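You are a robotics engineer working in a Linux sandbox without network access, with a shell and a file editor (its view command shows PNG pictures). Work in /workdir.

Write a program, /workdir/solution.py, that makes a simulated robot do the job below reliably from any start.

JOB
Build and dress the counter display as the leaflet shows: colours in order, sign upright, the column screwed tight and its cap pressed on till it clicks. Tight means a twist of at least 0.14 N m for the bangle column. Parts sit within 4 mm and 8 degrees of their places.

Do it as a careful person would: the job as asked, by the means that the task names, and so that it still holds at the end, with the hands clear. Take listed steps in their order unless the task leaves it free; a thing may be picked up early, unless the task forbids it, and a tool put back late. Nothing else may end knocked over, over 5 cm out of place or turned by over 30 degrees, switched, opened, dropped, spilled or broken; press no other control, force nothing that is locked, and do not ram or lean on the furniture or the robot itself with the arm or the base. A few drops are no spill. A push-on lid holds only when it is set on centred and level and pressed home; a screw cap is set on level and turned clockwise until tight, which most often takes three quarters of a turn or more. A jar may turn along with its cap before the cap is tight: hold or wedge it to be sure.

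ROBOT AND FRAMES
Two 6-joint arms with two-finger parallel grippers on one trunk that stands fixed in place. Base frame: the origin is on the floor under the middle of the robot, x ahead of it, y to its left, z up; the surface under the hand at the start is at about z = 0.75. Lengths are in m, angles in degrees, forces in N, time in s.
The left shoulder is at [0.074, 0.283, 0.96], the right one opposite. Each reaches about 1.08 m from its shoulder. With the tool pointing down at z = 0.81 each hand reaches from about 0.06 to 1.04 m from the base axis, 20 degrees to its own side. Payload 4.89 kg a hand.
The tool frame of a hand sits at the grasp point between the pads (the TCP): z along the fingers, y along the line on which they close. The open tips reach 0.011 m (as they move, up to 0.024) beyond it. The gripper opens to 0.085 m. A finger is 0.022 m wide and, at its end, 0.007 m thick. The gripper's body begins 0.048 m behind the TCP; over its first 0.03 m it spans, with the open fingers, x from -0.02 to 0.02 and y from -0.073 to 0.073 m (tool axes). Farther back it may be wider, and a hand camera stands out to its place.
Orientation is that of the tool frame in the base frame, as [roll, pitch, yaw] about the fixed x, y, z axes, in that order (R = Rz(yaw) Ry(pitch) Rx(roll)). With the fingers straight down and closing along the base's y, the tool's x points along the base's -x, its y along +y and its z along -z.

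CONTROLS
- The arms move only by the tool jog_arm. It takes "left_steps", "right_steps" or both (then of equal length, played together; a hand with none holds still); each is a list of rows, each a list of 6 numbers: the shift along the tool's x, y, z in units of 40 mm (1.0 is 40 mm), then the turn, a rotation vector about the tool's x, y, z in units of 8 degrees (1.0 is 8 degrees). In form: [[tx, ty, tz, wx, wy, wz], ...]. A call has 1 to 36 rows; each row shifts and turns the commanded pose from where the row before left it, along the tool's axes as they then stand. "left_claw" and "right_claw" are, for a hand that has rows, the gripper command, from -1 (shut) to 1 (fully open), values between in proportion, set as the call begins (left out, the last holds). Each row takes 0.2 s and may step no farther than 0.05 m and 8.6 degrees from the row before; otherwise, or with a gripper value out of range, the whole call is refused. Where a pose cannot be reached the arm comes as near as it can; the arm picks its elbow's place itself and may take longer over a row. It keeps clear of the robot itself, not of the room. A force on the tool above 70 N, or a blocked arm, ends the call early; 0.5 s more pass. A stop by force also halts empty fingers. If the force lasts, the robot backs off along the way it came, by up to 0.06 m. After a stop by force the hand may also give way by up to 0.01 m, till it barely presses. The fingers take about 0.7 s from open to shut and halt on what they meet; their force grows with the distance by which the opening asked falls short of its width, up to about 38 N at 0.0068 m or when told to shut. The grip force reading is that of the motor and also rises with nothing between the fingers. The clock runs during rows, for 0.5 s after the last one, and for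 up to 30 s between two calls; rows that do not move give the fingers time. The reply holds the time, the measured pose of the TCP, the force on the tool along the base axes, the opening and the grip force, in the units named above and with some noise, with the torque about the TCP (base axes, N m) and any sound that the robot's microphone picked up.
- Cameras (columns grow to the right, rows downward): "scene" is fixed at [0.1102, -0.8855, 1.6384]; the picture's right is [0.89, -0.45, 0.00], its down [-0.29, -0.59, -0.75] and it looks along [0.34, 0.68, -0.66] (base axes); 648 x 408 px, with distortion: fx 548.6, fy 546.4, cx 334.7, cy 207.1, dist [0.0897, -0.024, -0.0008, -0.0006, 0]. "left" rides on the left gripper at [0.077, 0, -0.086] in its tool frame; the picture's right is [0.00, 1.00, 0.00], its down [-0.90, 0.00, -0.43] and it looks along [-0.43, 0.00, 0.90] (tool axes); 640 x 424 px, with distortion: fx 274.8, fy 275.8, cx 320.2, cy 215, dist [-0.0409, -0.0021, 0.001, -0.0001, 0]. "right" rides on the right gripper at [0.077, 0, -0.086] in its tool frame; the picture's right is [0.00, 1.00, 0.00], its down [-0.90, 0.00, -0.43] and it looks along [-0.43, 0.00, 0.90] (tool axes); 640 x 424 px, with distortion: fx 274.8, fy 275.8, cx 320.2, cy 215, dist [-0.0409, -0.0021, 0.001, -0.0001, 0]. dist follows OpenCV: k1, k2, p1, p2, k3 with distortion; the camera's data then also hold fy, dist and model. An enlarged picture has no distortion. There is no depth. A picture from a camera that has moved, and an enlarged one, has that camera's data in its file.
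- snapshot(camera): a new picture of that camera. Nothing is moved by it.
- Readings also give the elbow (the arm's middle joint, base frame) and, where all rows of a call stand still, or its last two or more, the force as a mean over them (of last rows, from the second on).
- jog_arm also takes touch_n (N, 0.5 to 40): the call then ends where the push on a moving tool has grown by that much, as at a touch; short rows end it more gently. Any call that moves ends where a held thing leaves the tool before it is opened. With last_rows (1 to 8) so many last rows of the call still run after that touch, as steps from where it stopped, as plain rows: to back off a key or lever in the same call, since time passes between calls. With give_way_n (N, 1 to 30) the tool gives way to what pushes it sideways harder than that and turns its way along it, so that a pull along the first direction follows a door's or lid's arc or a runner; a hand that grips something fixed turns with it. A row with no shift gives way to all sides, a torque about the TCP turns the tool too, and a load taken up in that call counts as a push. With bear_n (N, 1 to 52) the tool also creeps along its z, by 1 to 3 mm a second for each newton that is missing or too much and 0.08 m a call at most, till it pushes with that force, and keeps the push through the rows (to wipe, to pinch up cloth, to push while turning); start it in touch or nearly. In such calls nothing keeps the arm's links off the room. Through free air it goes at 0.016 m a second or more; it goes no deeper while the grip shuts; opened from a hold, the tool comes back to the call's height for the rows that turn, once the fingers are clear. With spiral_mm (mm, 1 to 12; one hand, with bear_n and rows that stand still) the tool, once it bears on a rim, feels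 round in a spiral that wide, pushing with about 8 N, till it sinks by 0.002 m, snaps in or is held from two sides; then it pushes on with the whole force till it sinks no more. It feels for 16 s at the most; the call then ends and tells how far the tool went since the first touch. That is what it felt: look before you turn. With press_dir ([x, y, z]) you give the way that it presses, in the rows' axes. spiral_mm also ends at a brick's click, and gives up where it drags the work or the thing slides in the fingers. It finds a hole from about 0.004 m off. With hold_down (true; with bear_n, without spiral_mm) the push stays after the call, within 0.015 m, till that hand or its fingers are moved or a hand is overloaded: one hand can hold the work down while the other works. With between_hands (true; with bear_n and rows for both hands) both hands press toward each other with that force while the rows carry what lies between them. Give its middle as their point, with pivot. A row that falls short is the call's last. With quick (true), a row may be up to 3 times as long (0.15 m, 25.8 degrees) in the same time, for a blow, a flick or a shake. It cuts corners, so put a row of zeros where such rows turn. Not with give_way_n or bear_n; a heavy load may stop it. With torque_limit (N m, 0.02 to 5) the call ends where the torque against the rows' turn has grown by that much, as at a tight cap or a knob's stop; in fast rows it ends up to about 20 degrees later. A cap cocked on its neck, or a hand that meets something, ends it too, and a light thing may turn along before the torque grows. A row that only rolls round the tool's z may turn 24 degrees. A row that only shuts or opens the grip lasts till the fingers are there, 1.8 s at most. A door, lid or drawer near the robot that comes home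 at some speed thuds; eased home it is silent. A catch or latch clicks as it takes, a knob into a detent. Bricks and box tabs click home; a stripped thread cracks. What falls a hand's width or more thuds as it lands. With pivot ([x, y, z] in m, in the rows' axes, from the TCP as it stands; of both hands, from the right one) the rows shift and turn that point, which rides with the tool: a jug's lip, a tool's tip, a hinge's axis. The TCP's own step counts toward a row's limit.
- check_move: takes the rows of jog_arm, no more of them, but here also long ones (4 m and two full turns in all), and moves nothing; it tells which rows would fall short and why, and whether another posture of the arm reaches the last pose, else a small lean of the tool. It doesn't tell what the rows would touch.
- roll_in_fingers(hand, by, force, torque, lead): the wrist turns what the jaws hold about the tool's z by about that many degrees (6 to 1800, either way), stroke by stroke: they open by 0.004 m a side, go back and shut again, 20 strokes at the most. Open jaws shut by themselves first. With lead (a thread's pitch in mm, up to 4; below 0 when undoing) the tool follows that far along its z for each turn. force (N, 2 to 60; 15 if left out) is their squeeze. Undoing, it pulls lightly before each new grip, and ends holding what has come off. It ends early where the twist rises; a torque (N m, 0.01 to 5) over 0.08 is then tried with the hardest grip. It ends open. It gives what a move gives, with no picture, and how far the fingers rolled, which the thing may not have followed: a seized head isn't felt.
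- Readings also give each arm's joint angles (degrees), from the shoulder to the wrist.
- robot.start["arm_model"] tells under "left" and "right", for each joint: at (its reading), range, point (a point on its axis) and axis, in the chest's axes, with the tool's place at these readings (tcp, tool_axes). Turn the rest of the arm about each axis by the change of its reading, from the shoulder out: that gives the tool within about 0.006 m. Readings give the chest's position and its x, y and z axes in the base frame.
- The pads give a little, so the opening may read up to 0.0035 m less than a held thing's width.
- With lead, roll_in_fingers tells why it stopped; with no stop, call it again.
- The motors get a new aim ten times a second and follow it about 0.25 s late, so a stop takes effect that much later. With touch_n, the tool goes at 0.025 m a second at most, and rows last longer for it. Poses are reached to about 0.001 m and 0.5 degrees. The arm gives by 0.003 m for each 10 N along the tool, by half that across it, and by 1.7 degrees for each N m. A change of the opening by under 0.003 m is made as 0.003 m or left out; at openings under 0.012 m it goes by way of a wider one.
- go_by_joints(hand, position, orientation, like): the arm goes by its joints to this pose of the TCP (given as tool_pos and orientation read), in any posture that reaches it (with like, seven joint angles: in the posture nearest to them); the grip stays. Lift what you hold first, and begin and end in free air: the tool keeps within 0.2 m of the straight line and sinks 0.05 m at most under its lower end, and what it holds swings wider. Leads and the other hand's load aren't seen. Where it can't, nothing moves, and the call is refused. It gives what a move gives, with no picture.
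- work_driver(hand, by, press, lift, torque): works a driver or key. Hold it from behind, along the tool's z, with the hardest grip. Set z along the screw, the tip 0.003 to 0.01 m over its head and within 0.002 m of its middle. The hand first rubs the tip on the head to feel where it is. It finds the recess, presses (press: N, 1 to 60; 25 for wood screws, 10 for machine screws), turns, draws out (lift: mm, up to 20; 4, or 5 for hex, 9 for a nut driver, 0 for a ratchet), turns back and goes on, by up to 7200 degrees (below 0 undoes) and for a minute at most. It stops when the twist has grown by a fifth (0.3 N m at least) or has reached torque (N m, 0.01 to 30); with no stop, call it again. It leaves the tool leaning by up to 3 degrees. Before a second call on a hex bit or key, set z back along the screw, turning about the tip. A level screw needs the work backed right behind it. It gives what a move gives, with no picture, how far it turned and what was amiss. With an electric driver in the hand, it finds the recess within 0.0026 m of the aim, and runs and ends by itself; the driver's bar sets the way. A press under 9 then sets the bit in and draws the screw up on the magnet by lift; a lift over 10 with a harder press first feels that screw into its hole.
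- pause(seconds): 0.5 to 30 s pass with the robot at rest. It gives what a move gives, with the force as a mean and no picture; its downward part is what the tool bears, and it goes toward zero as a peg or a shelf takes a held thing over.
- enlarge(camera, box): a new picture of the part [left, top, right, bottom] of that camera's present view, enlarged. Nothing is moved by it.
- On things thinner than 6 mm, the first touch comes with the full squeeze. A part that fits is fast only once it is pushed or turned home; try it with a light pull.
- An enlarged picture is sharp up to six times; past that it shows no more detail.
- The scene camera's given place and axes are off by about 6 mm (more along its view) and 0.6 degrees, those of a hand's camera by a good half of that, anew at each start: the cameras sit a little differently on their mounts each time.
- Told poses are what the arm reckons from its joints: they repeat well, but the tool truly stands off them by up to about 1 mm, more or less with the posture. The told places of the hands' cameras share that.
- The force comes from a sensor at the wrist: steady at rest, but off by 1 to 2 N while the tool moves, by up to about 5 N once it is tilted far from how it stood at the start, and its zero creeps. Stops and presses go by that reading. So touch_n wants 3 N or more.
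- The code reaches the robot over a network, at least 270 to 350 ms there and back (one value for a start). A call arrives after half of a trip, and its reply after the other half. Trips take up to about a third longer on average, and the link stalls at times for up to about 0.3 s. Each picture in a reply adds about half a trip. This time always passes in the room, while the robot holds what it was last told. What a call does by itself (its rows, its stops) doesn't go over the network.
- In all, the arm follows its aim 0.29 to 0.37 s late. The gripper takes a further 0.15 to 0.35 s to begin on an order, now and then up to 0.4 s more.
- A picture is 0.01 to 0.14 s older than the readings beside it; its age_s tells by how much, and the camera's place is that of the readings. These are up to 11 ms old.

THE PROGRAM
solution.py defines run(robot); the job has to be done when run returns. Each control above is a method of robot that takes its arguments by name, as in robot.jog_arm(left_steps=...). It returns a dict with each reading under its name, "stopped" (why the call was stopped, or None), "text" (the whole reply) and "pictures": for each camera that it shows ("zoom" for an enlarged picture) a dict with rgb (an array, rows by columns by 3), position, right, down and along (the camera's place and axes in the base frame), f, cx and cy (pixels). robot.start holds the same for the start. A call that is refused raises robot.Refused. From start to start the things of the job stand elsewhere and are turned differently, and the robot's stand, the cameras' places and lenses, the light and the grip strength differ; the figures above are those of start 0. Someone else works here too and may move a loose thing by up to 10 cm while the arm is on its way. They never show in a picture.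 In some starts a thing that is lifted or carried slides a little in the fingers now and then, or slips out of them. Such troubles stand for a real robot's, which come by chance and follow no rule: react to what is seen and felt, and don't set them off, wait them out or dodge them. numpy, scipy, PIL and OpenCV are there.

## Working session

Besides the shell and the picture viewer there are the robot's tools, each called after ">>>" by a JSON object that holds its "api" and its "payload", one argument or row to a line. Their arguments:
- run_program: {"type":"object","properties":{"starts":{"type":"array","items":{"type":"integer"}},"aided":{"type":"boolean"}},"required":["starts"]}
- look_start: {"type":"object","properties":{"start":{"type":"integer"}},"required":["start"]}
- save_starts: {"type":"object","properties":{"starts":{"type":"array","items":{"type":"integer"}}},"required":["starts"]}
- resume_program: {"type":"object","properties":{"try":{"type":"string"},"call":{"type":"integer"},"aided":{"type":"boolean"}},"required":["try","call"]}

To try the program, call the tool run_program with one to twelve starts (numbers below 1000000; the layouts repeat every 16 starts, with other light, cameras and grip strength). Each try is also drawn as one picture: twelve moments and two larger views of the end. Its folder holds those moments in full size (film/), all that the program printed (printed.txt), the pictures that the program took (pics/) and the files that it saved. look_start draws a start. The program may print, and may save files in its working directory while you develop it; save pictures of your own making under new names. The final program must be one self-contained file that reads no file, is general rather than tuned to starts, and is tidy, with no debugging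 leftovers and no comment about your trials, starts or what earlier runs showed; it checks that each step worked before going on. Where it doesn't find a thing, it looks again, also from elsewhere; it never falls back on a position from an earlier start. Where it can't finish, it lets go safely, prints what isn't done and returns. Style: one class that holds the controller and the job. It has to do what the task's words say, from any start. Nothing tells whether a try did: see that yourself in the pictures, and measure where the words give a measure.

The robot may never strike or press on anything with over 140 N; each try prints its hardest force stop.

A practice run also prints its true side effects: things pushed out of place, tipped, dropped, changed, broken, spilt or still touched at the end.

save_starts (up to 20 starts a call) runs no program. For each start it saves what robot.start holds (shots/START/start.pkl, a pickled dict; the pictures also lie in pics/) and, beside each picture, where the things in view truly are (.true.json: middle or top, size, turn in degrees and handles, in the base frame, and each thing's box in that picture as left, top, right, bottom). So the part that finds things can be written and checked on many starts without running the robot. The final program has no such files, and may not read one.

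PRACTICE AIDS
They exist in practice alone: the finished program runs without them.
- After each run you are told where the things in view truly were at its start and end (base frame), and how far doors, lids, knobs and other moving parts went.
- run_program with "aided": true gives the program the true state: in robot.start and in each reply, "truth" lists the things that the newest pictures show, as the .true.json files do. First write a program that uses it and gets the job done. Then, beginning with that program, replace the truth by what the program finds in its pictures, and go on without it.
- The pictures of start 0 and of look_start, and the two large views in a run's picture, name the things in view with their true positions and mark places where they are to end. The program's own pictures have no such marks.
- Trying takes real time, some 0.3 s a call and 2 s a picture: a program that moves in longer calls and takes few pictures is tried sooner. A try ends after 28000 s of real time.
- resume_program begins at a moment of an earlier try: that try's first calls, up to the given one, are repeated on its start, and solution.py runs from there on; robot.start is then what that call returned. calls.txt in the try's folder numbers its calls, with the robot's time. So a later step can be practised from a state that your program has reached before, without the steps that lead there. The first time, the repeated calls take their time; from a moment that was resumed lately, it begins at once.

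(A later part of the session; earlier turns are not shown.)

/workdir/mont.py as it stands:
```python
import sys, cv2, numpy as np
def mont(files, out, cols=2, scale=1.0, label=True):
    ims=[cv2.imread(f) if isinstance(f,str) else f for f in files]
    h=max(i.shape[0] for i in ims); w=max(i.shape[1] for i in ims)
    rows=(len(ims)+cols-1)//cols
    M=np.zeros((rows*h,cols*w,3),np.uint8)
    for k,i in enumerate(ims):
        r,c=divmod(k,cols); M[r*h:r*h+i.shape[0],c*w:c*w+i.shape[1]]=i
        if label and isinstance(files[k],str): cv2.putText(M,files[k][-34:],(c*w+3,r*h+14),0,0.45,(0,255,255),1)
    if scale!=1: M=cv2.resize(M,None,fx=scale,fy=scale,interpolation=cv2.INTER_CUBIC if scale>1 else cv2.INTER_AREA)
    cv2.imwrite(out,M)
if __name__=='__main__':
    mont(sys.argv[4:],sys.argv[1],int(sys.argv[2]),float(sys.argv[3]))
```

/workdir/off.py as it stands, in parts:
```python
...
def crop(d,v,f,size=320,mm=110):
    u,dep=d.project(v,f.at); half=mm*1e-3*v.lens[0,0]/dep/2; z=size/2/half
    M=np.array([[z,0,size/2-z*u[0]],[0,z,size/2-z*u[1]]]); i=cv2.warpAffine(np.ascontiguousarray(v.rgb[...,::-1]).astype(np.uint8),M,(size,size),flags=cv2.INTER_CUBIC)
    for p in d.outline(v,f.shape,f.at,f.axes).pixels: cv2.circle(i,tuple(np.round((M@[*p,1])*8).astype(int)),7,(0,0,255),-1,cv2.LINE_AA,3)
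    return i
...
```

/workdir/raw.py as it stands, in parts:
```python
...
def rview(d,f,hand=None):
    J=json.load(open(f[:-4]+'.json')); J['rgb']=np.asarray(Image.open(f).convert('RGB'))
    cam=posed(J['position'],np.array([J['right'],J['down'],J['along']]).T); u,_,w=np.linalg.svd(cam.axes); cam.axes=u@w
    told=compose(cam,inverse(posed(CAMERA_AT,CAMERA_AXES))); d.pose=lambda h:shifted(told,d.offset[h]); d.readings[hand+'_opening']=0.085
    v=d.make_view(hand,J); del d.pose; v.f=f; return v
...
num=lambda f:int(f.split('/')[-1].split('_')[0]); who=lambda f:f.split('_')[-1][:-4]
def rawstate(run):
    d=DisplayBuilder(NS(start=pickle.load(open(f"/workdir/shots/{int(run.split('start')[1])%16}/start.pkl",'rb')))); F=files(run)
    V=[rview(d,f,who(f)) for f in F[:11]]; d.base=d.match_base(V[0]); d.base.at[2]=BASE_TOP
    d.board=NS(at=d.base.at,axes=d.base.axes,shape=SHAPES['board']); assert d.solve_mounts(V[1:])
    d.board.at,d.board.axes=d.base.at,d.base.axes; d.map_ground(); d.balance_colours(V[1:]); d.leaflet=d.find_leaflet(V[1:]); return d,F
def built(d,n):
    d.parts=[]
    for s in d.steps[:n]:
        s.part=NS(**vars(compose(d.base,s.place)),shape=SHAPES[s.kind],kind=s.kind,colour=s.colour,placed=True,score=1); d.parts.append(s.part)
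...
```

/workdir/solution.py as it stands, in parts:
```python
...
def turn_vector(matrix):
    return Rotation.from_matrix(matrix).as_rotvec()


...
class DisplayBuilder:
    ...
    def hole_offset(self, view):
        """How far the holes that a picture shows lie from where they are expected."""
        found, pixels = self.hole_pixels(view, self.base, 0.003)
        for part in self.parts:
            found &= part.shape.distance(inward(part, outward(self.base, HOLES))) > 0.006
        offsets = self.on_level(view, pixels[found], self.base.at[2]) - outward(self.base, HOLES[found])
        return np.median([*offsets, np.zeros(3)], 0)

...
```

```bash
cd /workdir; sed -n 1,330p solution.py
```

```text
"""Builds and dresses the counter display that the leaflet shows.

The hand cameras are calibrated on the holes of the display's base. Every part is then found by
fitting its outline to the edges in several pictures, gripped where the hand has room, measured
again in the fingers, set in its place by feel and looked at once more.
"""
import functools
import itertools
from types import SimpleNamespace as Record

import cv2
import numpy as np
from scipy import ndimage
from scipy.optimize import least_squares
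from scipy.spatial.transform import Rotation

MM = 0.001
UP = np.array([0.0, 0.0, 1.0])
SIDE = {"left": 1, "right": -1}

# How far the hand keeps from a part before and after a grip, and from everything while it travels.
STAND_OFF = 0.045
CLEAR = 0.016

# How far the arm gives for each newton.
ARM_GIVE = 0.00042

# The maps that are drawn from a picture are kept as whole numbers of this step.
GRAIN = np.float32(0.0002)

# The hand camera's nominal mount in the tool frame; the axes are right, down and along.
CAMERA_AT = np.array([0.077, 0.0, -0.086])
CAMERA_AXES = np.array([[0.0, -0.9022, -0.4313], [1.0, 0.0, 0.0], [0.0, -0.4313, 0.9022]])

# Places on the display, from the middle of the top face of its base.
POST_HOLES = np.array([[-40, y, 0] for y in (125, 81, 37, -7, -51)]) * MM
HOLDER_HOLES = np.array([[45, 115, 0], [45, -41, 0]]) * MM
HOLES = np.vstack([POST_HOLES, HOLDER_HOLES])
STUD = np.array([5, -107, 0]) * MM
BASE_TOP = 0.782
TABLE_TOP = 0.75

# Places on the work board, from the same point.
RACK_HOLES = np.array([[x, y, -6] for x, ys in ((15, (201, 260, 320)), (70, (201, 244, 287, 330))) for y in ys]) * MM
SIGN_STAND = np.array([-150, 0, -20]) * MM
BENCH = np.array([[-250, 300], [-520, 520]]) * MM
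TABLE = np.array([[-250, 520], [-680, 620]]) * MM
WALLS = np.array([540, 635]) * MM

# The views of the base from which a hand's camera is calibrated: a distance in m, a yaw and a slant.
BASE_VIEWS = ((0.3, 0, 45), (0.25, -75, 15), (0.27, -140, 25), (0.25, 75, 30), (0.21, 0, 15))

# The views of each hand's half of the bench, and of the table beyond it: a point in m, a yaw and a slant.
BENCH_VIEWS = ((-0.14, 0.1, 0, 12), (-0.14, 0.33, 0, 12), (0.11, 0.33, 0, 30), (0.13, 0.11, 0, 30),
               (0.1, 0.3, 70, 35), (-0.12, 0.32, 90, 35), (-0.16, 0.12, -90, 30), (0.11, 0.14, -90, 30),
               (0.08, 0.1, -160, 20), (0.05, 0.32, -150, 25))
TABLE_VIEWS = ((0.38, 0.34, 0, 25), (0.38, 0.34, -60, 25), (0.36, 0.4, 60, 25), (0.3, 0.52, 20, 25),
               (0.1, 0.52, 30, 25), (0.1, 0.52, 100, 25), (-0.1, 0.52, 80, 25))

# What the leaflet shows: bangles from the bottom up, posts and rings from left to right.
BANGLES = ("teal", "yellow", "pink", "black")
POSTS = ("short post", "medium post", "tall post", "medium post", "short post")
RINGS = ("red", "orange", "green", "blue", "purple")
HUES = {"red": -2, "orange": 25, "gold": 41, "yellow": 46, "green": 134, "teal": 175, "blue": 223,
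        "purple": 268, "pink": -15, "wine": -12}
LIKE_WOOD = ("orange", "gold", "yellow")

# The mat's red, green and blue, where the top of the base has a brightness of one.
MAT_COLOUR = np.array([0.337, 0.344, 0.358])

# The kinds and colours to look for, those that are hardest to mistake first.
STOCK = [(("bangle",), colour) for colour in BANGLES] + [(("ring",), colour) for colour in RINGS] + [
    (("cap",), "gold"), (("sign",), "wine"), (("holder",), "gold"), (("column",), "white"), (POSTS, "white")]

# The shifts with which a part is set down again when it has landed on the rim of its hole.
HOPS = np.array([(0, 0, 0)] + [(radius * np.cos(way), radius * np.sin(way), 0)
                               for radius, first in ((0.9, 0), (1.6, 30))
                               for way in np.radians(first + np.array([0, 120, 240, 60, 180, 300]))]) * MM

# The heights over the display at which a fallen part may have been caught.
LIFTS = np.arange(0, 81, 10) * MM

# The twist, in N m, to which the column is screwed; it has to reach 0.14.
TIGHT = 0.22

# How well a fitted part has to agree with the pictures.
POSSIBLE, LIKELY, SURE = 0.28, 0.42, 0.6


def family(kind):
    """The kinds of part that may be taken for this one."""
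    return POSTS if kind in POSTS else (kind,)


def other_hand(hand):
    return "left" if hand == "right" else "right"


def nearer_hand(point):
    return "left" if point[1] > 0 else "right"


def unit(vector):
    vector = np.asarray(vector, float)
    return vector / (np.linalg.norm(vector, axis=-1, keepdims=True) + 1e-12)


def lattice(*coordinates):
    """All the points that have one of the given values for each coordinate."""
    return np.array(list(itertools.product(*coordinates)))


def turn(vector):
    """The rotation matrix of a rotation vector."""
    return cv2.Rodrigues(np.asarray(vector, float))[0]


def turn_vector(matrix):
    return Rotation.from_matrix(matrix).as_rotvec()


def about_z(degrees):
    return turn([0.0, 0.0, np.radians(degrees)])


def swing(start, end):
    """The shortest rotation vector that takes one direction to another."""
    normal = np.cross(start, end)
    if np.linalg.norm(normal) < 1e-9:
        normal = np.cross(start, [0.6, 0.8, 0.0]) * 1e-9
    return unit(normal * 1e3) * np.arctan2(np.linalg.norm(normal), np.dot(start, end))


def angle(a, b):
    return np.degrees(np.arccos(np.clip(unit(a) @ unit(b), -1, 1)))


def facing(yaw, pitch=0.0):
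    """Tool axes for fingers that point down; the camera looks towards yaw, a pitch lowers its view."""
    return about_z(yaw) @ turn([0.0, np.radians(pitch), 0.0]) @ np.diag([-1.0, 1.0, -1.0])


def posed(at, axes):
    return Record(at=np.array(at, float), axes=axes)


def shifted(pose, vector):
    return posed(pose.at + vector, pose.axes)


def outward(frame, points):
    """Points given in a frame, as they lie outside it."""
    return frame.at + points @ frame.axes.T


def inward(frame, points):
    """Points given outside a frame, as they lie in it."""
    return (points - frame.at) @ frame.axes


def compose(frame, pose):
    return posed(outward(frame, pose.at), frame.axes @ pose.axes)


def inverse(pose):
    return posed(inward(pose, np.zeros(3)), pose.axes.T)


def apart(one, other):
    """The distance and the angle between two poses."""
    return np.linalg.norm(one.at - other.at), np.degrees(np.linalg.norm(turn_vector(one.axes.T @ other.axes)))


def close(one, other, distance, degrees):
    """Whether two poses are less than a distance and an angle apart."""
    return bool(np.all(np.less(apart(one, other), (distance, degrees))))


def glide(start, end, step, degrees=8.0, long_way=False):
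    """Evenly spaced poses on a straight way; the roll about the tool's z may go the long way round."""
    lean = swing(start.axes[:, 2], end.axes[:, 2])
    rest = (turn(lean) @ start.axes).T @ end.axes
    roll = np.degrees(np.arctan2(rest[1, 0], rest[0, 0]))
    roll -= long_way * np.copysign(360, roll)
    rows = max(np.linalg.norm(end.at - start.at) / step, np.hypot(np.degrees(np.linalg.norm(lean)), roll) / degrees)
    shares = np.linspace(0, 1, int(rows) + 2)[1:]
    return [posed(start.at + t * (end.at - start.at), turn(t * lean) @ start.axes @ about_z(t * roll)) for t in shares]


def tip_reach(opening):
    """How far the finger tips stand beyond the TCP."""
    return np.sqrt(0.0575**2 - (opening / 2 - 0.0057) ** 2) - 0.033


def make_shape(edges, distance, skin, **facts):
    """A shape from its edges, each a point, a direction and the normals of the two faces that meet there."""
    edges = np.array(edges).transpose(1, 0, 2).copy()
    faces = np.concatenate([edges[2:], (edges[2:] * edges[0]).sum(2, keepdims=True)], 2)
    core = np.random.default_rng(0).uniform(skin.min(0), skin.max(0), (1500, 3))
    return Record(edges=edges, faces=faces, distance=distance, skin=skin, size=np.ptp(skin, axis=0),
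                  extent=np.abs(skin).max(0), core=core[distance(core) < -0.001][:120], **facts)


def lathe(profile, bore=0.0, chamfer=0.0):
    """A turned shape about its middle from (height, radius) pairs in mm, with a chamfered bore right through."""
    z, r = np.array(profile, float).T * MM
    z, bore, chamfer = z - z[-1] / 2, bore * MM, chamfer * MM
    wall = [(z[-1] - chamfer, bore), (z[0] + chamfer, bore)] if bore else []
    loop = np.array([(z[0], bore + chamfer), *zip(z, r), (z[-1], bore + chamfer), *wall])
    steps = np.roll(loop, -1, 0) - loop
    normals = unit(np.c_[-steps[:, 1], steps[:, 0]])
    sides = 64

    def radial(a):
        return np.array([np.cos(a), np.sin(a), 0.0])

    def normal(k, a):
        return normals[k, 0] * UP + normals[k, 1] * radial(a)

    edges = []
    for k, (corner, step) in enumerate(zip(loop, steps)):
        if corner[1] > 0:
            count = int(np.clip(2 * np.pi * corner[1] / 0.002, 12, 72))
            edges += [(corner[0] * UP + corner[1] * radial(a), radial(a + np.pi / 2), normal(k - 1, a), normal(k, a))
                      for a in np.arange(count) * 2 * np.pi / count]
        if abs(step[0]) > 0 and corner[1] > 0:
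            count = max(1, round(np.linalg.norm(step) / 0.002))
            for a, t in itertools.product(np.arange(sides) * 2 * np.pi / sides, (np.arange(count) + 0.5) / count):
                at = corner + t * step
                edges.append((at[0] * UP + at[1] * radial(a), unit(step[0] * UP + step[1] * radial(a)),
                              normal(k, a - np.pi / sides), normal(k, a + np.pi / sides)))
    heights = z + np.arange(len(z)) * 1e-9

    def distance(points):
        out = np.hypot(points[..., 0], points[..., 1])
        across = out - np.interp(points[..., 2], heights, r)
        if bore:
            across = np.maximum(across, bore - out + np.maximum(np.abs(points[..., 2]) - z[-1] + chamfer, 0))
        along = np.abs(points[..., 2]) - z[-1]
        return np.hypot(np.maximum(across, 0), np.maximum(along, 0)) + np.minimum(np.maximum(across, along), 0)

    skin = np.array([h * UP + out * radial(a) for h, out in zip(z, r) for a in np.arange(16) * np.pi / 8])
    return make_shape(edges, distance, skin, turned=True, creased=False)


def blocks(*extents, creased=False):
    """A shape made of boxes, each given as (x0, x1, y0, y1, z0, z1) in mm."""
    bounds = np.array(extents, float).reshape(-1, 3, 2) * MM
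    middles, halves = bounds.mean(2), (bounds[..., 1] - bounds[..., 0]) / 2

    def distance(points):
        out = np.abs(points[..., None, :] - middles) - halves
        return (np.linalg.norm(np.maximum(out, 0), axis=-1) + np.minimum(out.max(-1), 0)).min(-1)

    edges, axes = [], np.eye(3)
    for middle, half in zip(middles, halves):
        for k, a, b in itertools.product(range(3), (-1, 1), (-1, 1)):
            one, two = a * axes[k - 1], b * axes[k - 2]
            count = int(np.clip(half[k] / 0.001, 1, 40))
            for t in (np.arange(count) + 0.5) / count * 2 - 1:
                at = middle + half * (one + two + t * axes[k])
                if distance(at + 0.0004 * np.array([one - two, two - one])).min() > 0:
                    edges.append((at, axes[k], one, two))
    return make_shape(edges, distance, np.array(edges)[::3, 0], turned=False, creased=creased, bounds=bounds)


def post(length):
    neck = length - 26
    return lathe([(0, 2.5), (2, 4), (12, 4), (12, 11.5), (neck - 1, 11.5), (neck, 10.5), (neck, 8),
                  (neck + 10, 8), (neck + 16, 7.1), (neck + 22, 6), (length, 3.2)])


SHAPES = {
    "holder": blocks((-4, 4, -4, 4, -48, -36), (-7, 7, -7, 7, -36, 24), (-7, -2, -7, 7, 24, 48), (2, 7, -7, 7, 24, 48),
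                     creased=True),
    "sign": blocks((-1.3, 1.3, -99.7, 99.7, -32.3, 32.3)),
    "column": lathe([(0, 22.5), (56, 22.5), (59.5, 20.2), (59.5, 7.7), (66.5, 7.7), (68, 6.5)]),
    "bangle": lathe([(0, 27.1), (1.9, 28.5), (12.1, 28.5), (14, 27.1)], bore=24, chamfer=1.15),
    "cap": lathe([(0, 26.8), (10.5, 26.8), (14, 20), (17, 10), (18, 0.5)]),
    "cap's bore": lathe([(0, 8.6), (0.2, 8.6)]),
    "short post": post(52),
    "medium post": post(66),
    "tall post": post(80),
    "ring": lathe([(0, 11.1), (1.7, 13), (8.3, 13), (10, 11.1)], bore=9, chamfer=1.05),
    "base": blocks((-75, 75, -150, 150, -20, 0), (1, 9, -111, -103, 0, 12)),
    "board": blocks((-200, 120, -370, 370, -32, -20), (-5, 90, 183, 350, -20, -6),
                    (-159.5, -153.5, -70, 70, -20, -10), (-146.5, -140.5, -70, 70, -20, -10)),
    "leaflet": blocks((-1, 1, -215, 215, -160, 160)),
    "hand": blocks((-11, 11, -46, -32, -22, 19), (-11, 11, 32, 46, -22, 19), (-20, 20, -65, 65, -100, -22),
                   (-57, 102, -38, 38, -240, -84)),
}


def leaflet_steps():
    """The leaflet's steps: each part's kind and colour, and the place of its middle on the base."""
    lengths = [SHAPES[kind].size[2] for kind in POSTS]
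    steps = [("holder", "gold", hole + UP * 0.036) for hole in HOLDER_HOLES]
    steps += [("sign", "wine", HOLDER_HOLES.mean(0) + UP * 0.0945), ("column", "white", STUD + UP * 0.034)]
    steps += [("bangle", colour, STUD + UP * (0.007 + 0.014 * k)) for k, colour in enumerate(BANGLES)]
    steps += [("cap", "gold", STUD + UP * 0.069)]
    steps += [(POSTS[k], "white", POST_HOLES[k] + UP * (lengths[k] / 2 - 0.012)) for k in (0, 4, 1, 3, 2)]
    steps += [("ring", colour, POST_HOLES[k] + UP * (lengths[k] - 0.033)) for k, colour in enumerate(RINGS)]
    return [Record(kind=kind, colour=colour, place=posed(at, np.eye(3)), part=None, tries=0, balked=False,
                   to_fasten=kind in ("column", "cap")) for kind, colour, at in steps]


def bears(lower, upper):
    """Whether the part of one step carries that of another."""
    in_line = np.array_equal(lower.place.at[:2], upper.place.at[:2])
    return (lower.kind, upper.kind) == ("holder", "sign") or lower.kind in POSTS and upper.kind == "ring" and in_line


def attitudes(tilts, step=0, spins=(0,), span=360):
    """Axes for each tilt from upright, towards all sides in steps of so many degrees."""
    return [about_z(yaw) @ turn([0.0, np.radians(tilt), 0.0]) @ about_z(spin)
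            for tilt in tilts for yaw in (range(0, span, step) if tilt % 180 else [0]) for spin in spins]


# How each kind of thing may rest: a rough choice for a sweep of the bench, and a fine one.
RESTS = {
    "holder": (attitudes([0], 0, (0, 45, 90, 135)) + attitudes([90], 15, span=180),
               attitudes([0], 0, range(0, 180, 15)) + attitudes([45, 62, 78, 90, 102, 118, 135], 10, (0, 90))),
    "sign": (attitudes([0], 0, range(0, 180, 6)) + attitudes([90], 6, span=180, spins=(180,)),
             attitudes([0], 0, range(0, 180, 3)) + attitudes([90], 3, span=180) + attitudes([22, 45, 62, 77], 4)),
    "column": (attitudes([0]) + attitudes([90], 20, span=180), attitudes([0, 75, 90, 105, 180], 12)),
    "bangle": (attitudes([0]) + attitudes([20], 90), attitudes([0, 12, 24], 30) + attitudes([90], 15, span=180)),
    "cap": (attitudes([0]) + attitudes([20], 90), attitudes([0, 12, 24, 90, 180], 30)),
    "ring": (attitudes([0]) + attitudes([42], 90) + attitudes([90], 45, span=180), attitudes([0, 22, 45, 68, 90], 30)),
    "leaflet": [about_z(yaw) @ turn([0.0, np.radians(30), 0.0]) for yaw in np.arange(-15, 16, 1.5)],
    **{kind: (attitudes([0, 90] if kind == "medium post" else [0], 22), attitudes([0, 57, 75, 90, 110], 15))
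```

```bash
cd /workdir; python3 mont.py v/a.png 3 0.8 runs/037_start101/pics/{167_zoom,174_left,175_zoom,207_left,208_zoom,244_zoom}.png; grep -n "def lower" -A75 solution.py; grep -n "def deliver" -A60 solution.py
```

```text
1703:    def lower(self, plan, attempt):
1704-        """Carries the part over its place and lets it down by feel; tells whether it went in.
1705-
1706-        A part that stops higher than the rim of its place may have sagged in the fingers, and is given room for that.
1707-        """
1708-        hand, held, how, place = plan.hand, self.held, HANDLING[self.held.part.kind], compose(plan.put.tool, plan.grip)
1709-        entry = plan.final * (how.entry - plan.put.drop)
1710-        over = shifted(compose(place, inverse(held)), UP * (entry + held.sag + 0.012))
1711-        if not (self.travel(hand, over, **({"touch_n": 10} if attempt else {})) and self.holding(hand)):
1712-            return False
1713-        if plan.final:
1714-            place = shifted(place, self.hole_offset(self.look(hand)))
1715-        self.measure_held(hand)
1716-        tool = compose(place, inverse(held))
1717-
1718-        def height():
1719-            return self.pose(hand).at[2] - tool.at[2]
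1720-
1721-        def entered():
1722-            return not plan.final or height() < entry - max(how.bite - 0.005 * attempt, 0.002)
1723-
1724-        clear = entry + held.sag + 0.004
1725-        for hop in HOPS:
1726-            self.move(hand, shifted(tool, hop + UP * clear), 0.004, touch_n=10)
1727-            self.feel(hand, shifted(tool, hop - UP * 0.003), 5)
1728-            clear = max(entry + 0.004, height() + 0.002)
1729-            if entered() or not self.holding(hand):
1730-                break
1731-        if height() > entry + 0.004:
1732-            held.sag = height()
1733-        if attempt and not entered() and self.holding(hand):
1734-            self.bear(hand, [self.aim[hand]] * 3, 12, spiral_mm=3)
1735-        elif plan.final and entered() and not plan.put.drop:
1736-            self.feel(hand, shifted(self.aim[hand], -UP * entry), 12)
1737-        return entered()
1738-
1739-    # ------------------------------------------------------------------ fastening
1740-
1741-    def free_yaws(self, part, at, opening):
1742-        """The widest range of yaws, falling, in which a hand at a point over a part touches nothing."""
1743-        yaws = np.arange(130, -131, -5)
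1744-        runs, _ = ndimage.label([self.clearance(part, [posed(at, facing(yaw))], opening) > 0.006 for yaw in yaws])
1745-        if not runs.any():
1746-            raise RuntimeError(f"there is no room for the hand at the {part.kind}")
1747-        return yaws[runs == np.bincount(runs)[1:].argmax() + 1]
1748-
1749-    def screw(self, part):
1750-        """Turns the column clockwise, in strokes that keep the hand off the sign; tells whether it came tight."""
1751-        hand, at = nearer_hand(part.at), np.r_[part.at[:2], BASE_TOP + 0.052]
1752-        wide, narrow = HANDLING["column"].width + np.array([0.01, -0.01])
1753-        first, last = self.free_yaws(part, at, wide)[:28][[0, -1]]
1754-        start, end = posed(at, facing(first)), posed(at, facing(last))
1755-        if not self.travel(hand, backed(start, STAND_OFF), wide) or self.feel(hand, start) > 0.003:
1756-            return False
1757-        twist = 0
1758-        for _ in range(24):
1759-            slack = self.readings[hand + "_moment"][2]
1760-            self.set_fingers(hand, narrow)
1761-            if self.bear(hand, glide(self.aim[hand], end, 0.01, 4), 5, torque_limit=0.12)["stopped"]:
1762-                for _ in range(12):
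1763-                    self.move(hand, posed(self.aim[hand].at, self.aim[hand].axes @ about_z(2)))
1764-                    twist = self.readings[hand + "_moment"][2] - slack
1765-                    if twist >= TIGHT:
1766-                        break
1767-            self.set_fingers(hand, wide)
1768-            if twist >= TIGHT:
1769-                break
1770-            self.move(hand, posed(at, self.aim[hand].axes), 0.005)
1771-            self.move(hand, start)
1772-        self.move(hand, backed(self.aim[hand], STAND_OFF), 0.008)
1773-        return twist >= TIGHT
1774-
1775-    def press(self, part):
1776-        """Presses on the middle of the cap with the shut fingers, harder each time; tells whether it clicked."""
1777-        hand, at = nearer_hand(part.at), outward(self.base, STUD + UP * (0.081 + tip_reach(0)))
1778-        top = posed(at, facing(min(self.free_yaws(part, at, 0), key=abs)))
1682:    def deliver(self, plan, step):
1683-        """Sets the part in the hand where the plan wants it; if it will not go in, on a free spot of the mat."""
1684-        hand, part, to_display, arrived = plan.hand, self.held.part, plan.final, False
1685-        for attempt in range(6):
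1686-            if attempt == 3:
1687-                plan = self.plan_relief(hand, step) or plan
1688-            arrived = self.holding(hand) and self.lower(plan, attempt)
1689-            if arrived or not self.holding(hand):
1690-                break
1691-            self.shunned.append(plan.put.tool)
1692-            self.feel(hand, shifted(self.aim[hand], UP * (self.held.sag + 0.015)), 15)
1693-        vars(part).update(vars(compose(self.pose(hand), self.held)))
1694-        lost = not (arrived and self.holding(hand))
1695-        if lost:
1696-            self.set_down(hand)
1697-        else:
1698-            self.let_go(hand, plan.put.opening)
1699-        self.disturbed |= lost or to_display != plan.final
1700-        if to_display or lost:
1701-            self.check_base()
1702-
1703-    def lower(self, plan, attempt):
1704-        """Carries the part over its place and lets it down by feel; tells whether it went in.
1705-
1706-        A part that stops higher than the rim of its place may have sagged in the fingers, and is given room for that.
1707-        """
1708-        hand, held, how, place = plan.hand, self.held, HANDLING[self.held.part.kind], compose(plan.put.tool, plan.grip)
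1709-        entry = plan.final * (how.entry - plan.put.drop)
1710-        over = shifted(compose(place, inverse(held)), UP * (entry + held.sag + 0.012))
1711-        if not (self.travel(hand, over, **({"touch_n": 10} if attempt else {})) and self.holding(hand)):
1712-            return False
1713-        if plan.final:
1714-            place = shifted(place, self.hole_offset(self.look(hand)))
1715-        self.measure_held(hand)
1716-        tool = compose(place, inverse(held))
1717-
1718-        def height():
1719-            return self.pose(hand).at[2] - tool.at[2]
1720-
1721-        def entered():
1722-            return not plan.final or height() < entry - max(how.bite - 0.005 * attempt, 0.002)
1723-
1724-        clear = entry + held.sag + 0.004
1725-        for hop in HOPS:
1726-            self.move(hand, shifted(tool, hop + UP * clear), 0.004, touch_n=10)
1727-            self.feel(hand, shifted(tool, hop - UP * 0.003), 5)
1728-            clear = max(entry + 0.004, height() + 0.002)
1729-            if entered() or not self.holding(hand):
1730-                break
1731-        if height() > entry + 0.004:
1732-            held.sag = height()
1733-        if attempt and not entered() and self.holding(hand):
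1734-            self.bear(hand, [self.aim[hand]] * 3, 12, spiral_mm=3)
1735-        elif plan.final and entered() and not plan.put.drop:
1736-            self.feel(hand, shifted(self.aim[hand], -UP * entry), 12)
1737-        return entered()
1738-
1739-    # ------------------------------------------------------------------ fastening
1740-
1741-    def free_yaws(self, part, at, opening):
1742-        """The widest range of yaws, falling, in which a hand at a point over a part touches nothing."""
```

View /workdir/v/a.png

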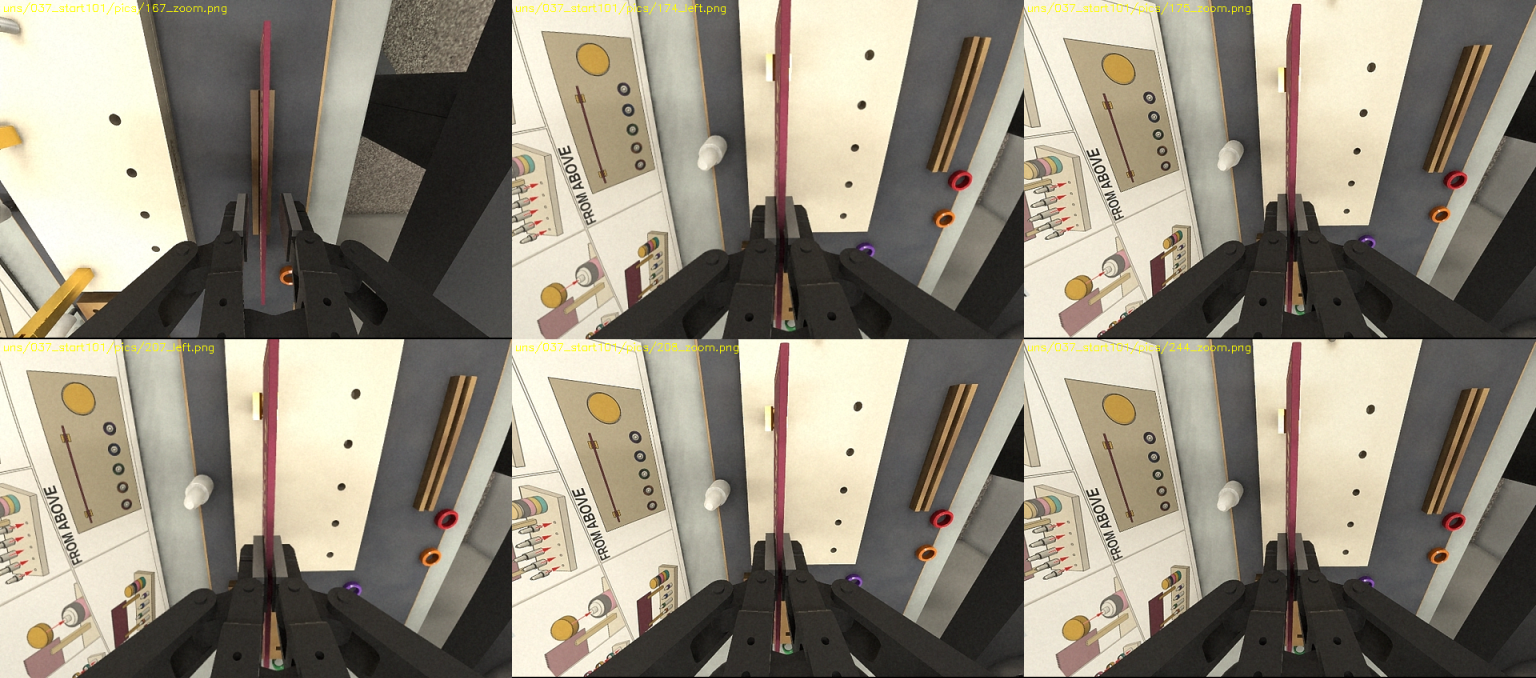

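```bash
cd /workdir; cat raw.py; grep -n "def hole_offset" -A32 solution.py; grep -n "def measure_held" -A50 solution.py; grep -n "def check_base" -A25 solution.py; cat runs/037_start101/pics/174_left.json; ls runs/037_start101
```

```text
# rebuilds the calibration of an unaided run from its pictures
from st import *
def rview(d,f,hand=None):
    J=json.load(open(f[:-4]+'.json')); J['rgb']=np.asarray(Image.open(f).convert('RGB'))
    cam=posed(J['position'],np.array([J['right'],J['down'],J['along']]).T); u,_,w=np.linalg.svd(cam.axes); cam.axes=u@w
    told=compose(cam,inverse(posed(CAMERA_AT,CAMERA_AXES))); d.pose=lambda h:shifted(told,d.offset[h]); d.readings[hand+'_opening']=0.085
    v=d.make_view(hand,J); del d.pose; v.f=f; return v
def files(run): return [f for f in sorted(glob.glob(f'/workdir/runs/{run}/pics/*.png'),key=lambda f:int(f.split('/')[-1].split('_')[0])) if not f.split('/')[-1].startswith('000_')]
num=lambda f:int(f.split('/')[-1].split('_')[0]); who=lambda f:f.split('_')[-1][:-4]
def rawstate(run):
    d=DisplayBuilder(NS(start=pickle.load(open(f"/workdir/shots/{int(run.split('start')[1])%16}/start.pkl",'rb')))); F=files(run)
    V=[rview(d,f,who(f)) for f in F[:11]]; d.base=d.match_base(V[0]); d.base.at[2]=BASE_TOP
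    d.board=NS(at=d.base.at,axes=d.base.axes,shape=SHAPES['board']); assert d.solve_mounts(V[1:])
    d.board.at,d.board.axes=d.base.at,d.base.axes; d.map_ground(); d.balance_colours(V[1:]); d.leaflet=d.find_leaflet(V[1:]); return d,F
def built(d,n):
    d.parts=[]
    for s in d.steps[:n]:
        s.part=NS(**vars(compose(d.base,s.place)),shape=SHAPES[s.kind],kind=s.kind,colour=s.colour,placed=True,score=1); d.parts.append(s.part)
def zooms(d,F,ns,part):
    V=[]
    for n in ns:
        k=[num(f) for f in F].index(n); hand=next(who(f) for f in F[k::-1] if who(f) in SIDE); v=rview(d,F[k],hand); sight=np.linspace(part.at,v.at,20)
        v.screens=[t for t in [d.base,d.board]+d.parts if t is not part and t.shape.distance(inward(t,sight)).min()<max(part.shape.size)/2+0.01]; V.append(v)
    return V
1545:    def hole_offset(self, view):
1546-        """How far the holes that a picture shows lie from where they are expected."""
1547-        found, pixels = self.hole_pixels(view, self.base, 0.003)
1548-        for part in self.parts:
1549-            found &= part.shape.distance(inward(part, outward(self.base, HOLES))) > 0.006
1550-        offsets = self.on_level(view, pixels[found], self.base.at[2]) - outward(self.base, HOLES[found])
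1551-        return np.median([*offsets, np.zeros(3)], 0)
1552-
1553-    def measure_held(self, hand):
1554-        """Finds how the part sits in the fingers, where it can shift and tip but stays in their plane.
1555-
1556-        The pose in which it was gripped is favoured, and poses with which it did not go in are doubted.
1557-        """
1558-        tool, held, part = self.pose(hand), self.held, self.held.part
1559-        vars(part).update(vars(compose(tool, held)))
1560-        views = [self.look(hand, part)]
1561-        guesses = [(1.45, held.gripped, (0.001, 0.001, 2e-5, 1e-3, 1e-3, 1e-3))]
1562-        slips = (0, 0, 0), (5, 0, 0), (-5, 0, 0), (0, 5, 0), (0, 10, 0), (0, 0, 0.2), (0, 0, -0.2)
1563-        for x, z, tip in () if part.kind == "sign" else slips:
1564-            guess = posed(held.gripped.at + np.array([x, 0, z]) * MM, turn([0, tip, 0]) @ held.gripped.axes)
1565-            guesses.append((1.0, guess, (0.005, 0.001, 0.005, 1e-3, 0.2, 1e-3)))
1566-        fits = []
1567-        for weight, guess, trust in guesses:
1568-            fit = self.fit(part.kind, part.colour, compose(tool, guess), views, trust=trust, frame=tool.axes)
1569-            seen = compose(inverse(tool), fit)
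1570-            seen = posed(seen.at * [1, 0, 1], turn(turn_vector(seen.axes @ guess.axes.T) * [0, 1, 0]) @ guess.axes)
1571-            doubts = sum(close(seen, tried, 0.002, 3) for tried in held.tried)
1572-            fits.append((weight * fit.score * 0.75**doubts, seen))
1573-        _, seen = max(fits, key=lambda item: item[0])
1574-        vars(held).update(vars(seen))
1575-        held.tried.append(seen)
1576-
1577-    # ------------------------------------------------------------------ taking and setting down
1553:    def measure_held(self, hand):
1554-        """Finds how the part sits in the fingers, where it can shift and tip but stays in their plane.
1555-
1556-        The pose in which it was gripped is favoured, and poses with which it did not go in are doubted.
1557-        """
1558-        tool, held, part = self.pose(hand), self.held, self.held.part
1559-        vars(part).update(vars(compose(tool, held)))
1560-        views = [self.look(hand, part)]
1561-        guesses = [(1.45, held.gripped, (0.001, 0.001, 2e-5, 1e-3, 1e-3, 1e-3))]
1562-        slips = (0, 0, 0), (5, 0, 0), (-5, 0, 0), (0, 5, 0), (0, 10, 0), (0, 0, 0.2), (0, 0, -0.2)
1563-        for x, z, tip in () if part.kind == "sign" else slips:
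1564-            guess = posed(held.gripped.at + np.array([x, 0, z]) * MM, turn([0, tip, 0]) @ held.gripped.axes)
1565-            guesses.append((1.0, guess, (0.005, 0.001, 0.005, 1e-3, 0.2, 1e-3)))
1566-        fits = []
1567-        for weight, guess, trust in guesses:
1568-            fit = self.fit(part.kind, part.colour, compose(tool, guess), views, trust=trust, frame=tool.axes)
1569-            seen = compose(inverse(tool), fit)
1570-            seen = posed(seen.at * [1, 0, 1], turn(turn_vector(seen.axes @ guess.axes.T) * [0, 1, 0]) @ guess.axes)
1571-            doubts = sum(close(seen, tried, 0.002, 3) for tried in held.tried)
1572-            fits.append((weight * fit.score * 0.75**doubts, seen))
1573-        _, seen = max(fits, key=lambda item: item[0])
1574-        vars(held).update(vars(seen))
1575-        held.tried.append(seen)
1576-
1577-    # ------------------------------------------------------------------ taking and setting down
1578-
1579-    def feel(self, hand, goal, force=6):
1580-        """Moves slowly to a pose, or to where the hand meets something; returns how far it is short of it."""
1581-        self.move(hand, goal, 0.002, touch_n=force)
1582-        return np.linalg.norm(goal.at - self.pose(hand).at)
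1583-
1584-    def holding(self, hand):
1585-        width = self.held.width
1586-        return max(width - 0.0045, width / 2) < self.opening(hand) < width + 0.0025
1587-
1588-    def let_go(self, hand, opening):
1589-        """Opens the fingers and draws the hand back."""
1590-        self.set_fingers(hand, opening)
1591-        self.held = None
1592-        self.move(hand, backed(self.aim[hand], STAND_OFF), 0.008)
1593-
1594-    def set_down(self, hand):
1595-        """Lowers what a hand still holds until it meets something, and lets go."""
1596-        if self.holding(hand):
1597-            self.feel(hand, shifted(self.aim[hand], -UP * (self.aim[hand].at[2] - TABLE_TOP)))
1598-        self.let_go(hand, self.held.width + 0.009)
1599-
1600-    def grasp(self, part, plan):
1601-        """Shuts the fingers on a part, and tells whether they hold it."""
1602-        hand, tool, opening = plan.hand, plan.pick.tool, plan.pick.opening
1603-        if not self.travel(hand, backed(tool, STAND_OFF), opening):
1524:    def check_base(self):
1525-        """Looks whether the base has shifted, and if so carries its pose, and all that is fitted to it, along."""
1526-        views = []
1527-        for slant, yaw in ((8, 0), (25, 60), (25, -60)):
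1528-            choices = [(0.3, slant, yaw + more) for more in (0, 30, -30)] + [(0.36, 20, 0)]
1529-            if view := self.look_from(self.active, self.base.at, choices):
1530-                view.screens = [part for part in self.parts if part.at[2] > BASE_TOP]
1531-                views.append(view)
1532-                fit = self.fit_base(views, 0)
1533-                if fit.score > LIKELY and close(fit, self.base, 0.001, 0.4):
1534-                    return
1535-        fit = self.fit_base(views, 0)
1536-        if views and fit.score < LIKELY:
1537-            fit = self.fit_base(views, 3)
1538-            self.disturbed = True
1539-        if fit.score > LIKELY:
1540-            change = compose(fit, inverse(self.base))
1541-            for thing in [self.base] + [part for part in self.parts if part.placed]:
1542-                vars(thing).update(vars(compose(change, thing)))
1543-            self.map_ground()
1544-
1545-    def hole_offset(self, view):
1546-        """How far the holes that a picture shows lie from where they are expected."""
1547-        found, pixels = self.hole_pixels(view, self.base, 0.003)
1548-        for part in self.parts:
1549-            found &= part.shape.distance(inward(part, outward(self.base, HOLES))) > 0.006
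{"position": [0.5403, -0.0402, 1.0008], "right": [-1.0, 0.0021, -0.0007], "down": [0.0016, 0.9035, 0.4287], "along": [0.0015, 0.4287, -0.9035], "f": 274.8, "cx": 320.2, "cy": 215.0, "fy": 275.8, "dist": [-0.0409, -0.0021, 0.001, -0.0001, 0], "model": "radial", "age_s": 0.022}calls.txt
film
film.png
pics
printed.txt
solution.py
```

```bash
cd /workdir; cat > t_s101.py <<'E'
from raw import *
d,F=rawstate('037_start101'); built(d,2)
print('base',d.base.at,np.degrees(turn_vector(d.base.axes)))
from PIL import ImageDraw
for n in (174,207,243):
    f=[f for f in F if num(f)==n][0]; v=rview(d,f,'left')
    print(n,[k for k in vars(v)][:30])
    print(' cam',v.at, 'tool', v.tool.at if hasattr(v,'tool') else None)
    print(' hole offset',d.hole_offset(v)*1000)
E
python3 t_s101.py; grep -n "def make_view" -A32 solution.py; grep -n "def fit(" -A45 solution.py; grep -n "def project" -A12 solution.py; cat runs/037_start101/printed.txt
```

```text
base [ 0.4947 -0.0006  0.7822] [0.     0.     0.1547]
174 ['hand', 'rgb', 'tones', 'lens', 'colour', 'edges', 'screens', 'opening', 'told', 'at', 'axes', 'gripper_depth', 'f']
 cam [ 0.5458 -0.0412  1.0017] tool None
 hole offset [ 0.1738 -0.151   0.    ]
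207 ['hand', 'rgb', 'tones', 'lens', 'colour', 'edges', 'screens', 'opening', 'told', 'at', 'axes', 'gripper_depth', 'f']
 cam [ 0.5455 -0.0416  1.0012] tool None
 hole offset [ 0.3026 -0.3164  0.    ]
243 ['hand', 'rgb', 'tones', 'lens', 'colour', 'edges', 'screens', 'opening', 'told', 'at', 'axes', 'gripper_depth', 'f']
 cam [ 0.5462 -0.0413  1.002 ] tool None
 hole offset [ 0.446  -0.1017  0.    ]
683:    def make_view(self, hand, picture):
684-        """A hand camera's picture, rid of its distortion and ready for measuring."""
685-        rgb = np.asarray(picture["rgb"], np.float32)
686-        lens = np.diag([picture["f"], picture.get("fy", picture["f"]), 1.0])
687-        lens[:2, 2] = picture["cx"], picture["cy"]
688-        if "dist" in picture:
689-            distortion = np.array(picture["dist"], float)
690-            warp = cv2.initUndistortRectifyMap(lens, distortion, None, lens, rgb.shape[1::-1], cv2.CV_32F)
691-            rgb = np.clip(cv2.remap(rgb, *warp, cv2.INTER_CUBIC, borderMode=cv2.BORDER_REPLICATE), 0, 255)
692-        smooth = cv2.GaussianBlur(rgb, (0, 0), 0.7)
693-        grey = smooth.mean(2)
694-        tones = np.int16(np.dstack([np.log(grey + 12), -1.3 * np.diff(smooth) / (grey[..., None] + 30)]) / GRAIN)
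695-        view = Record(hand=hand, rgb=np.uint8(rgb + 0.5), tones=tones, lens=lens, colour=None, edges={}, screens=[],
696-                      opening=self.opening(hand), told=shifted(self.pose(hand), -self.offset[hand]))
697-        self.place_view(view)
698-        return view
699-
700-    def place_view(self, view):
701-        """Applies the calibration to a view and works out where its own gripper is in the way."""
702-        vars(view).update(vars(self.camera(view.hand, shifted(view.told, self.offset[view.hand]))))
703-        mount = self.camera(view.hand, posed(np.zeros(3), np.eye(3)))
704-        rows, columns = view.rgb.shape[:2]
705-        pixels = np.dstack(np.meshgrid(np.arange(1.5, columns + 2, 4), np.arange(1.5, rows + 2, 4)))
706-        rays = self.rays(view, pixels.reshape(-1, 2)) @ mount.axes.T
707-        depth = np.full(len(rays), np.inf, np.float32)
708-        for middle, axes, half in list(zip(*hand_boxes(view.opening)))[:-3]:
709-            start, pace = (mount.at - middle) @ axes, 1 / (rays @ axes + 1e-12)
710-            enter = (-start * pace - (half + 0.0005) * np.abs(pace)).max(1)
711-            leave = (-start * pace + (half + 0.0005) * np.abs(pace)).min(1)
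712-            depth = np.where((enter < leave) & (enter > 0), np.minimum(depth, enter), depth)
713-        view.gripper_depth = ndimage.minimum_filter(depth.reshape(pixels.shape[:2]), 3)
714-
715-    @staticmethod
1071:    def fit(self, kind, colour, pose, views, **limits):
1072-        """A part fitted to the pictures from a first pose, with its score."""
1073-        part = self.refine(SHAPES[kind], pose.at, pose.axes, views, **limits)
1074-        part.kind, part.colour, part.placed = kind, colour, False
1075-        part.score = self.rate(part, views)
1076-        return part
1077-
1078-    def fit_near(self, kind, colour, place, views, lift=0):
1079-        """The fitted poses of a part near a place."""
1080-        views, lifts = self.best_views(views, place, 8), lift + np.array([0, -4, 4] if lift else [0]) * MM
1081-        poses = self.search(kind, colour, place, views[:5], RESTS[kind][1], 0.002, lifts)
1082-        return [self.fit(kind, colour, pose, views) for pose in poses[:3]]
1083-
1084-    def reads_upright(self, sign, views):
1085-        """Whether a sign's pose has its print the right way up: the longer line of words is the upper one."""
1086-        along, up = np.meshgrid(np.arange(44, 68, 0.7) * MM, np.arange(2, 18) * MM)
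1087-        ink = 0.0
1088-        for view, end in itertools.product(views, (1, -1)):
1089-            halves = [self.project(view, outward(sign, np.dstack([0 * up, end * along, half * up])))
1090-                      for half in (1, -1)]
1091-            if all(self.shown(view, *half).all() for half in halves):
1092-                upper, lower = (np.median(self.sample(view.tones, pixels)[..., 0].std(1)) for pixels, _ in halves)
1093-                ink += (upper - lower) * abs(unit(inward(sign, view.at))[0])
1094-        return ink >= 0
1095-
1096-    def shows_bore(self, cap, views):
1097-        """Whether the upper side of a cap is the one with the bore."""
1098-        top = cap.at + 0.005 * cap.axes[:, 2] * np.sign(cap.axes[2, 2])
1099-        bore = self.refine(SHAPES["cap's bore"], top, cap.axes, views, trust=(0.001, 0.001, 0.004, 1e-3, 1e-3, 1e-3))
1100-        return self.agreement(bore.shape, bore.at, bore.axes, views) > LIKELY
1101-
1102-    @staticmethod
1103-    def gap(one, other):
1104-        """How far two things are apart; below zero they overlap."""
1105-        points = one.at + np.vstack([one.shape.core, one.shape.skin]) @ one.axes.T
1106-        return other.shape.distance((points - other.at) @ other.axes).min()
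1107-
1108-    def identify(self, kinds, colour, views, **where):
1109-        """Looks for parts of one family and colour beside those that are known."""
1110-        seeds, known = [], self.parts
1111-        poses = [pose for kind in set(kinds) for pose in self.sweep(kind, colour, views, **where)]
1112-        for pose in sorted(poses, key=lambda pose: -pose.score):
1113-            taken = seeds + [part for part in known if not (part.placed and part.colour != colour)]
1114-            if len(seeds) < 1 + 2 * len(kinds) and not self.behind_leaflet(pose.at, -0.01) and all(
1115-                    np.linalg.norm((pose.at - other.at)[:2]) > 0.02 for other in taken):
1116-                seeds.append(pose)
721:    def project(view, points):
722-        """The pixels of points, and their depths."""
723-        seen = (points - view.at) @ (view.axes @ view.lens.T)
724-        depth = np.maximum(seen[..., 2], 1e-3)
725-        return seen[..., :2] / depth[..., None], depth
726-
727-    @staticmethod
728-    def shown(view, pixels, depth):
729-        """Which of the projected points lie in the picture and clear of the gripper."""
730-        rows, columns = view.rgb.shape[:2]
731-        u, v = np.clip(pixels[..., 0], 0, columns - 1), np.clip(pixels[..., 1], 0, rows - 1)
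732-        inside = (u > 3) & (u < columns - 4) & (v > 3) & (v < rows - 4)
733-        return inside & (depth < view.gripper_depth[v.astype(int) // 4, u.astype(int) // 4])
The display is built and dressed.
```

```bash
cd /workdir; python3 - <<'E'
from PIL import Image
R='runs/037_start101/pics/'
ims=[]
for n in ('175_zoom','208_zoom','244_zoom','357_zoom'):
    im=Image.open(R+n+'.png').convert('RGB'); print(im.size)
    w,h=im.size
    ims.append(im.crop((int(w*.42),0,int(w*.62),h)).resize((int(w*.2*2.2),int(h*2.2)),Image.LANCZOS))
W=sum(i.size[0] for i in ims); o=Image.new('RGB',(W,max(i.size[1] for i in ims))); x=0
for i in ims: o.paste(i,(x,0)); x+=i.size[0]
o.save('v/a.png')
E
```

```text
(640, 422)
(640, 422)
(640, 422)
(640, 422)
```

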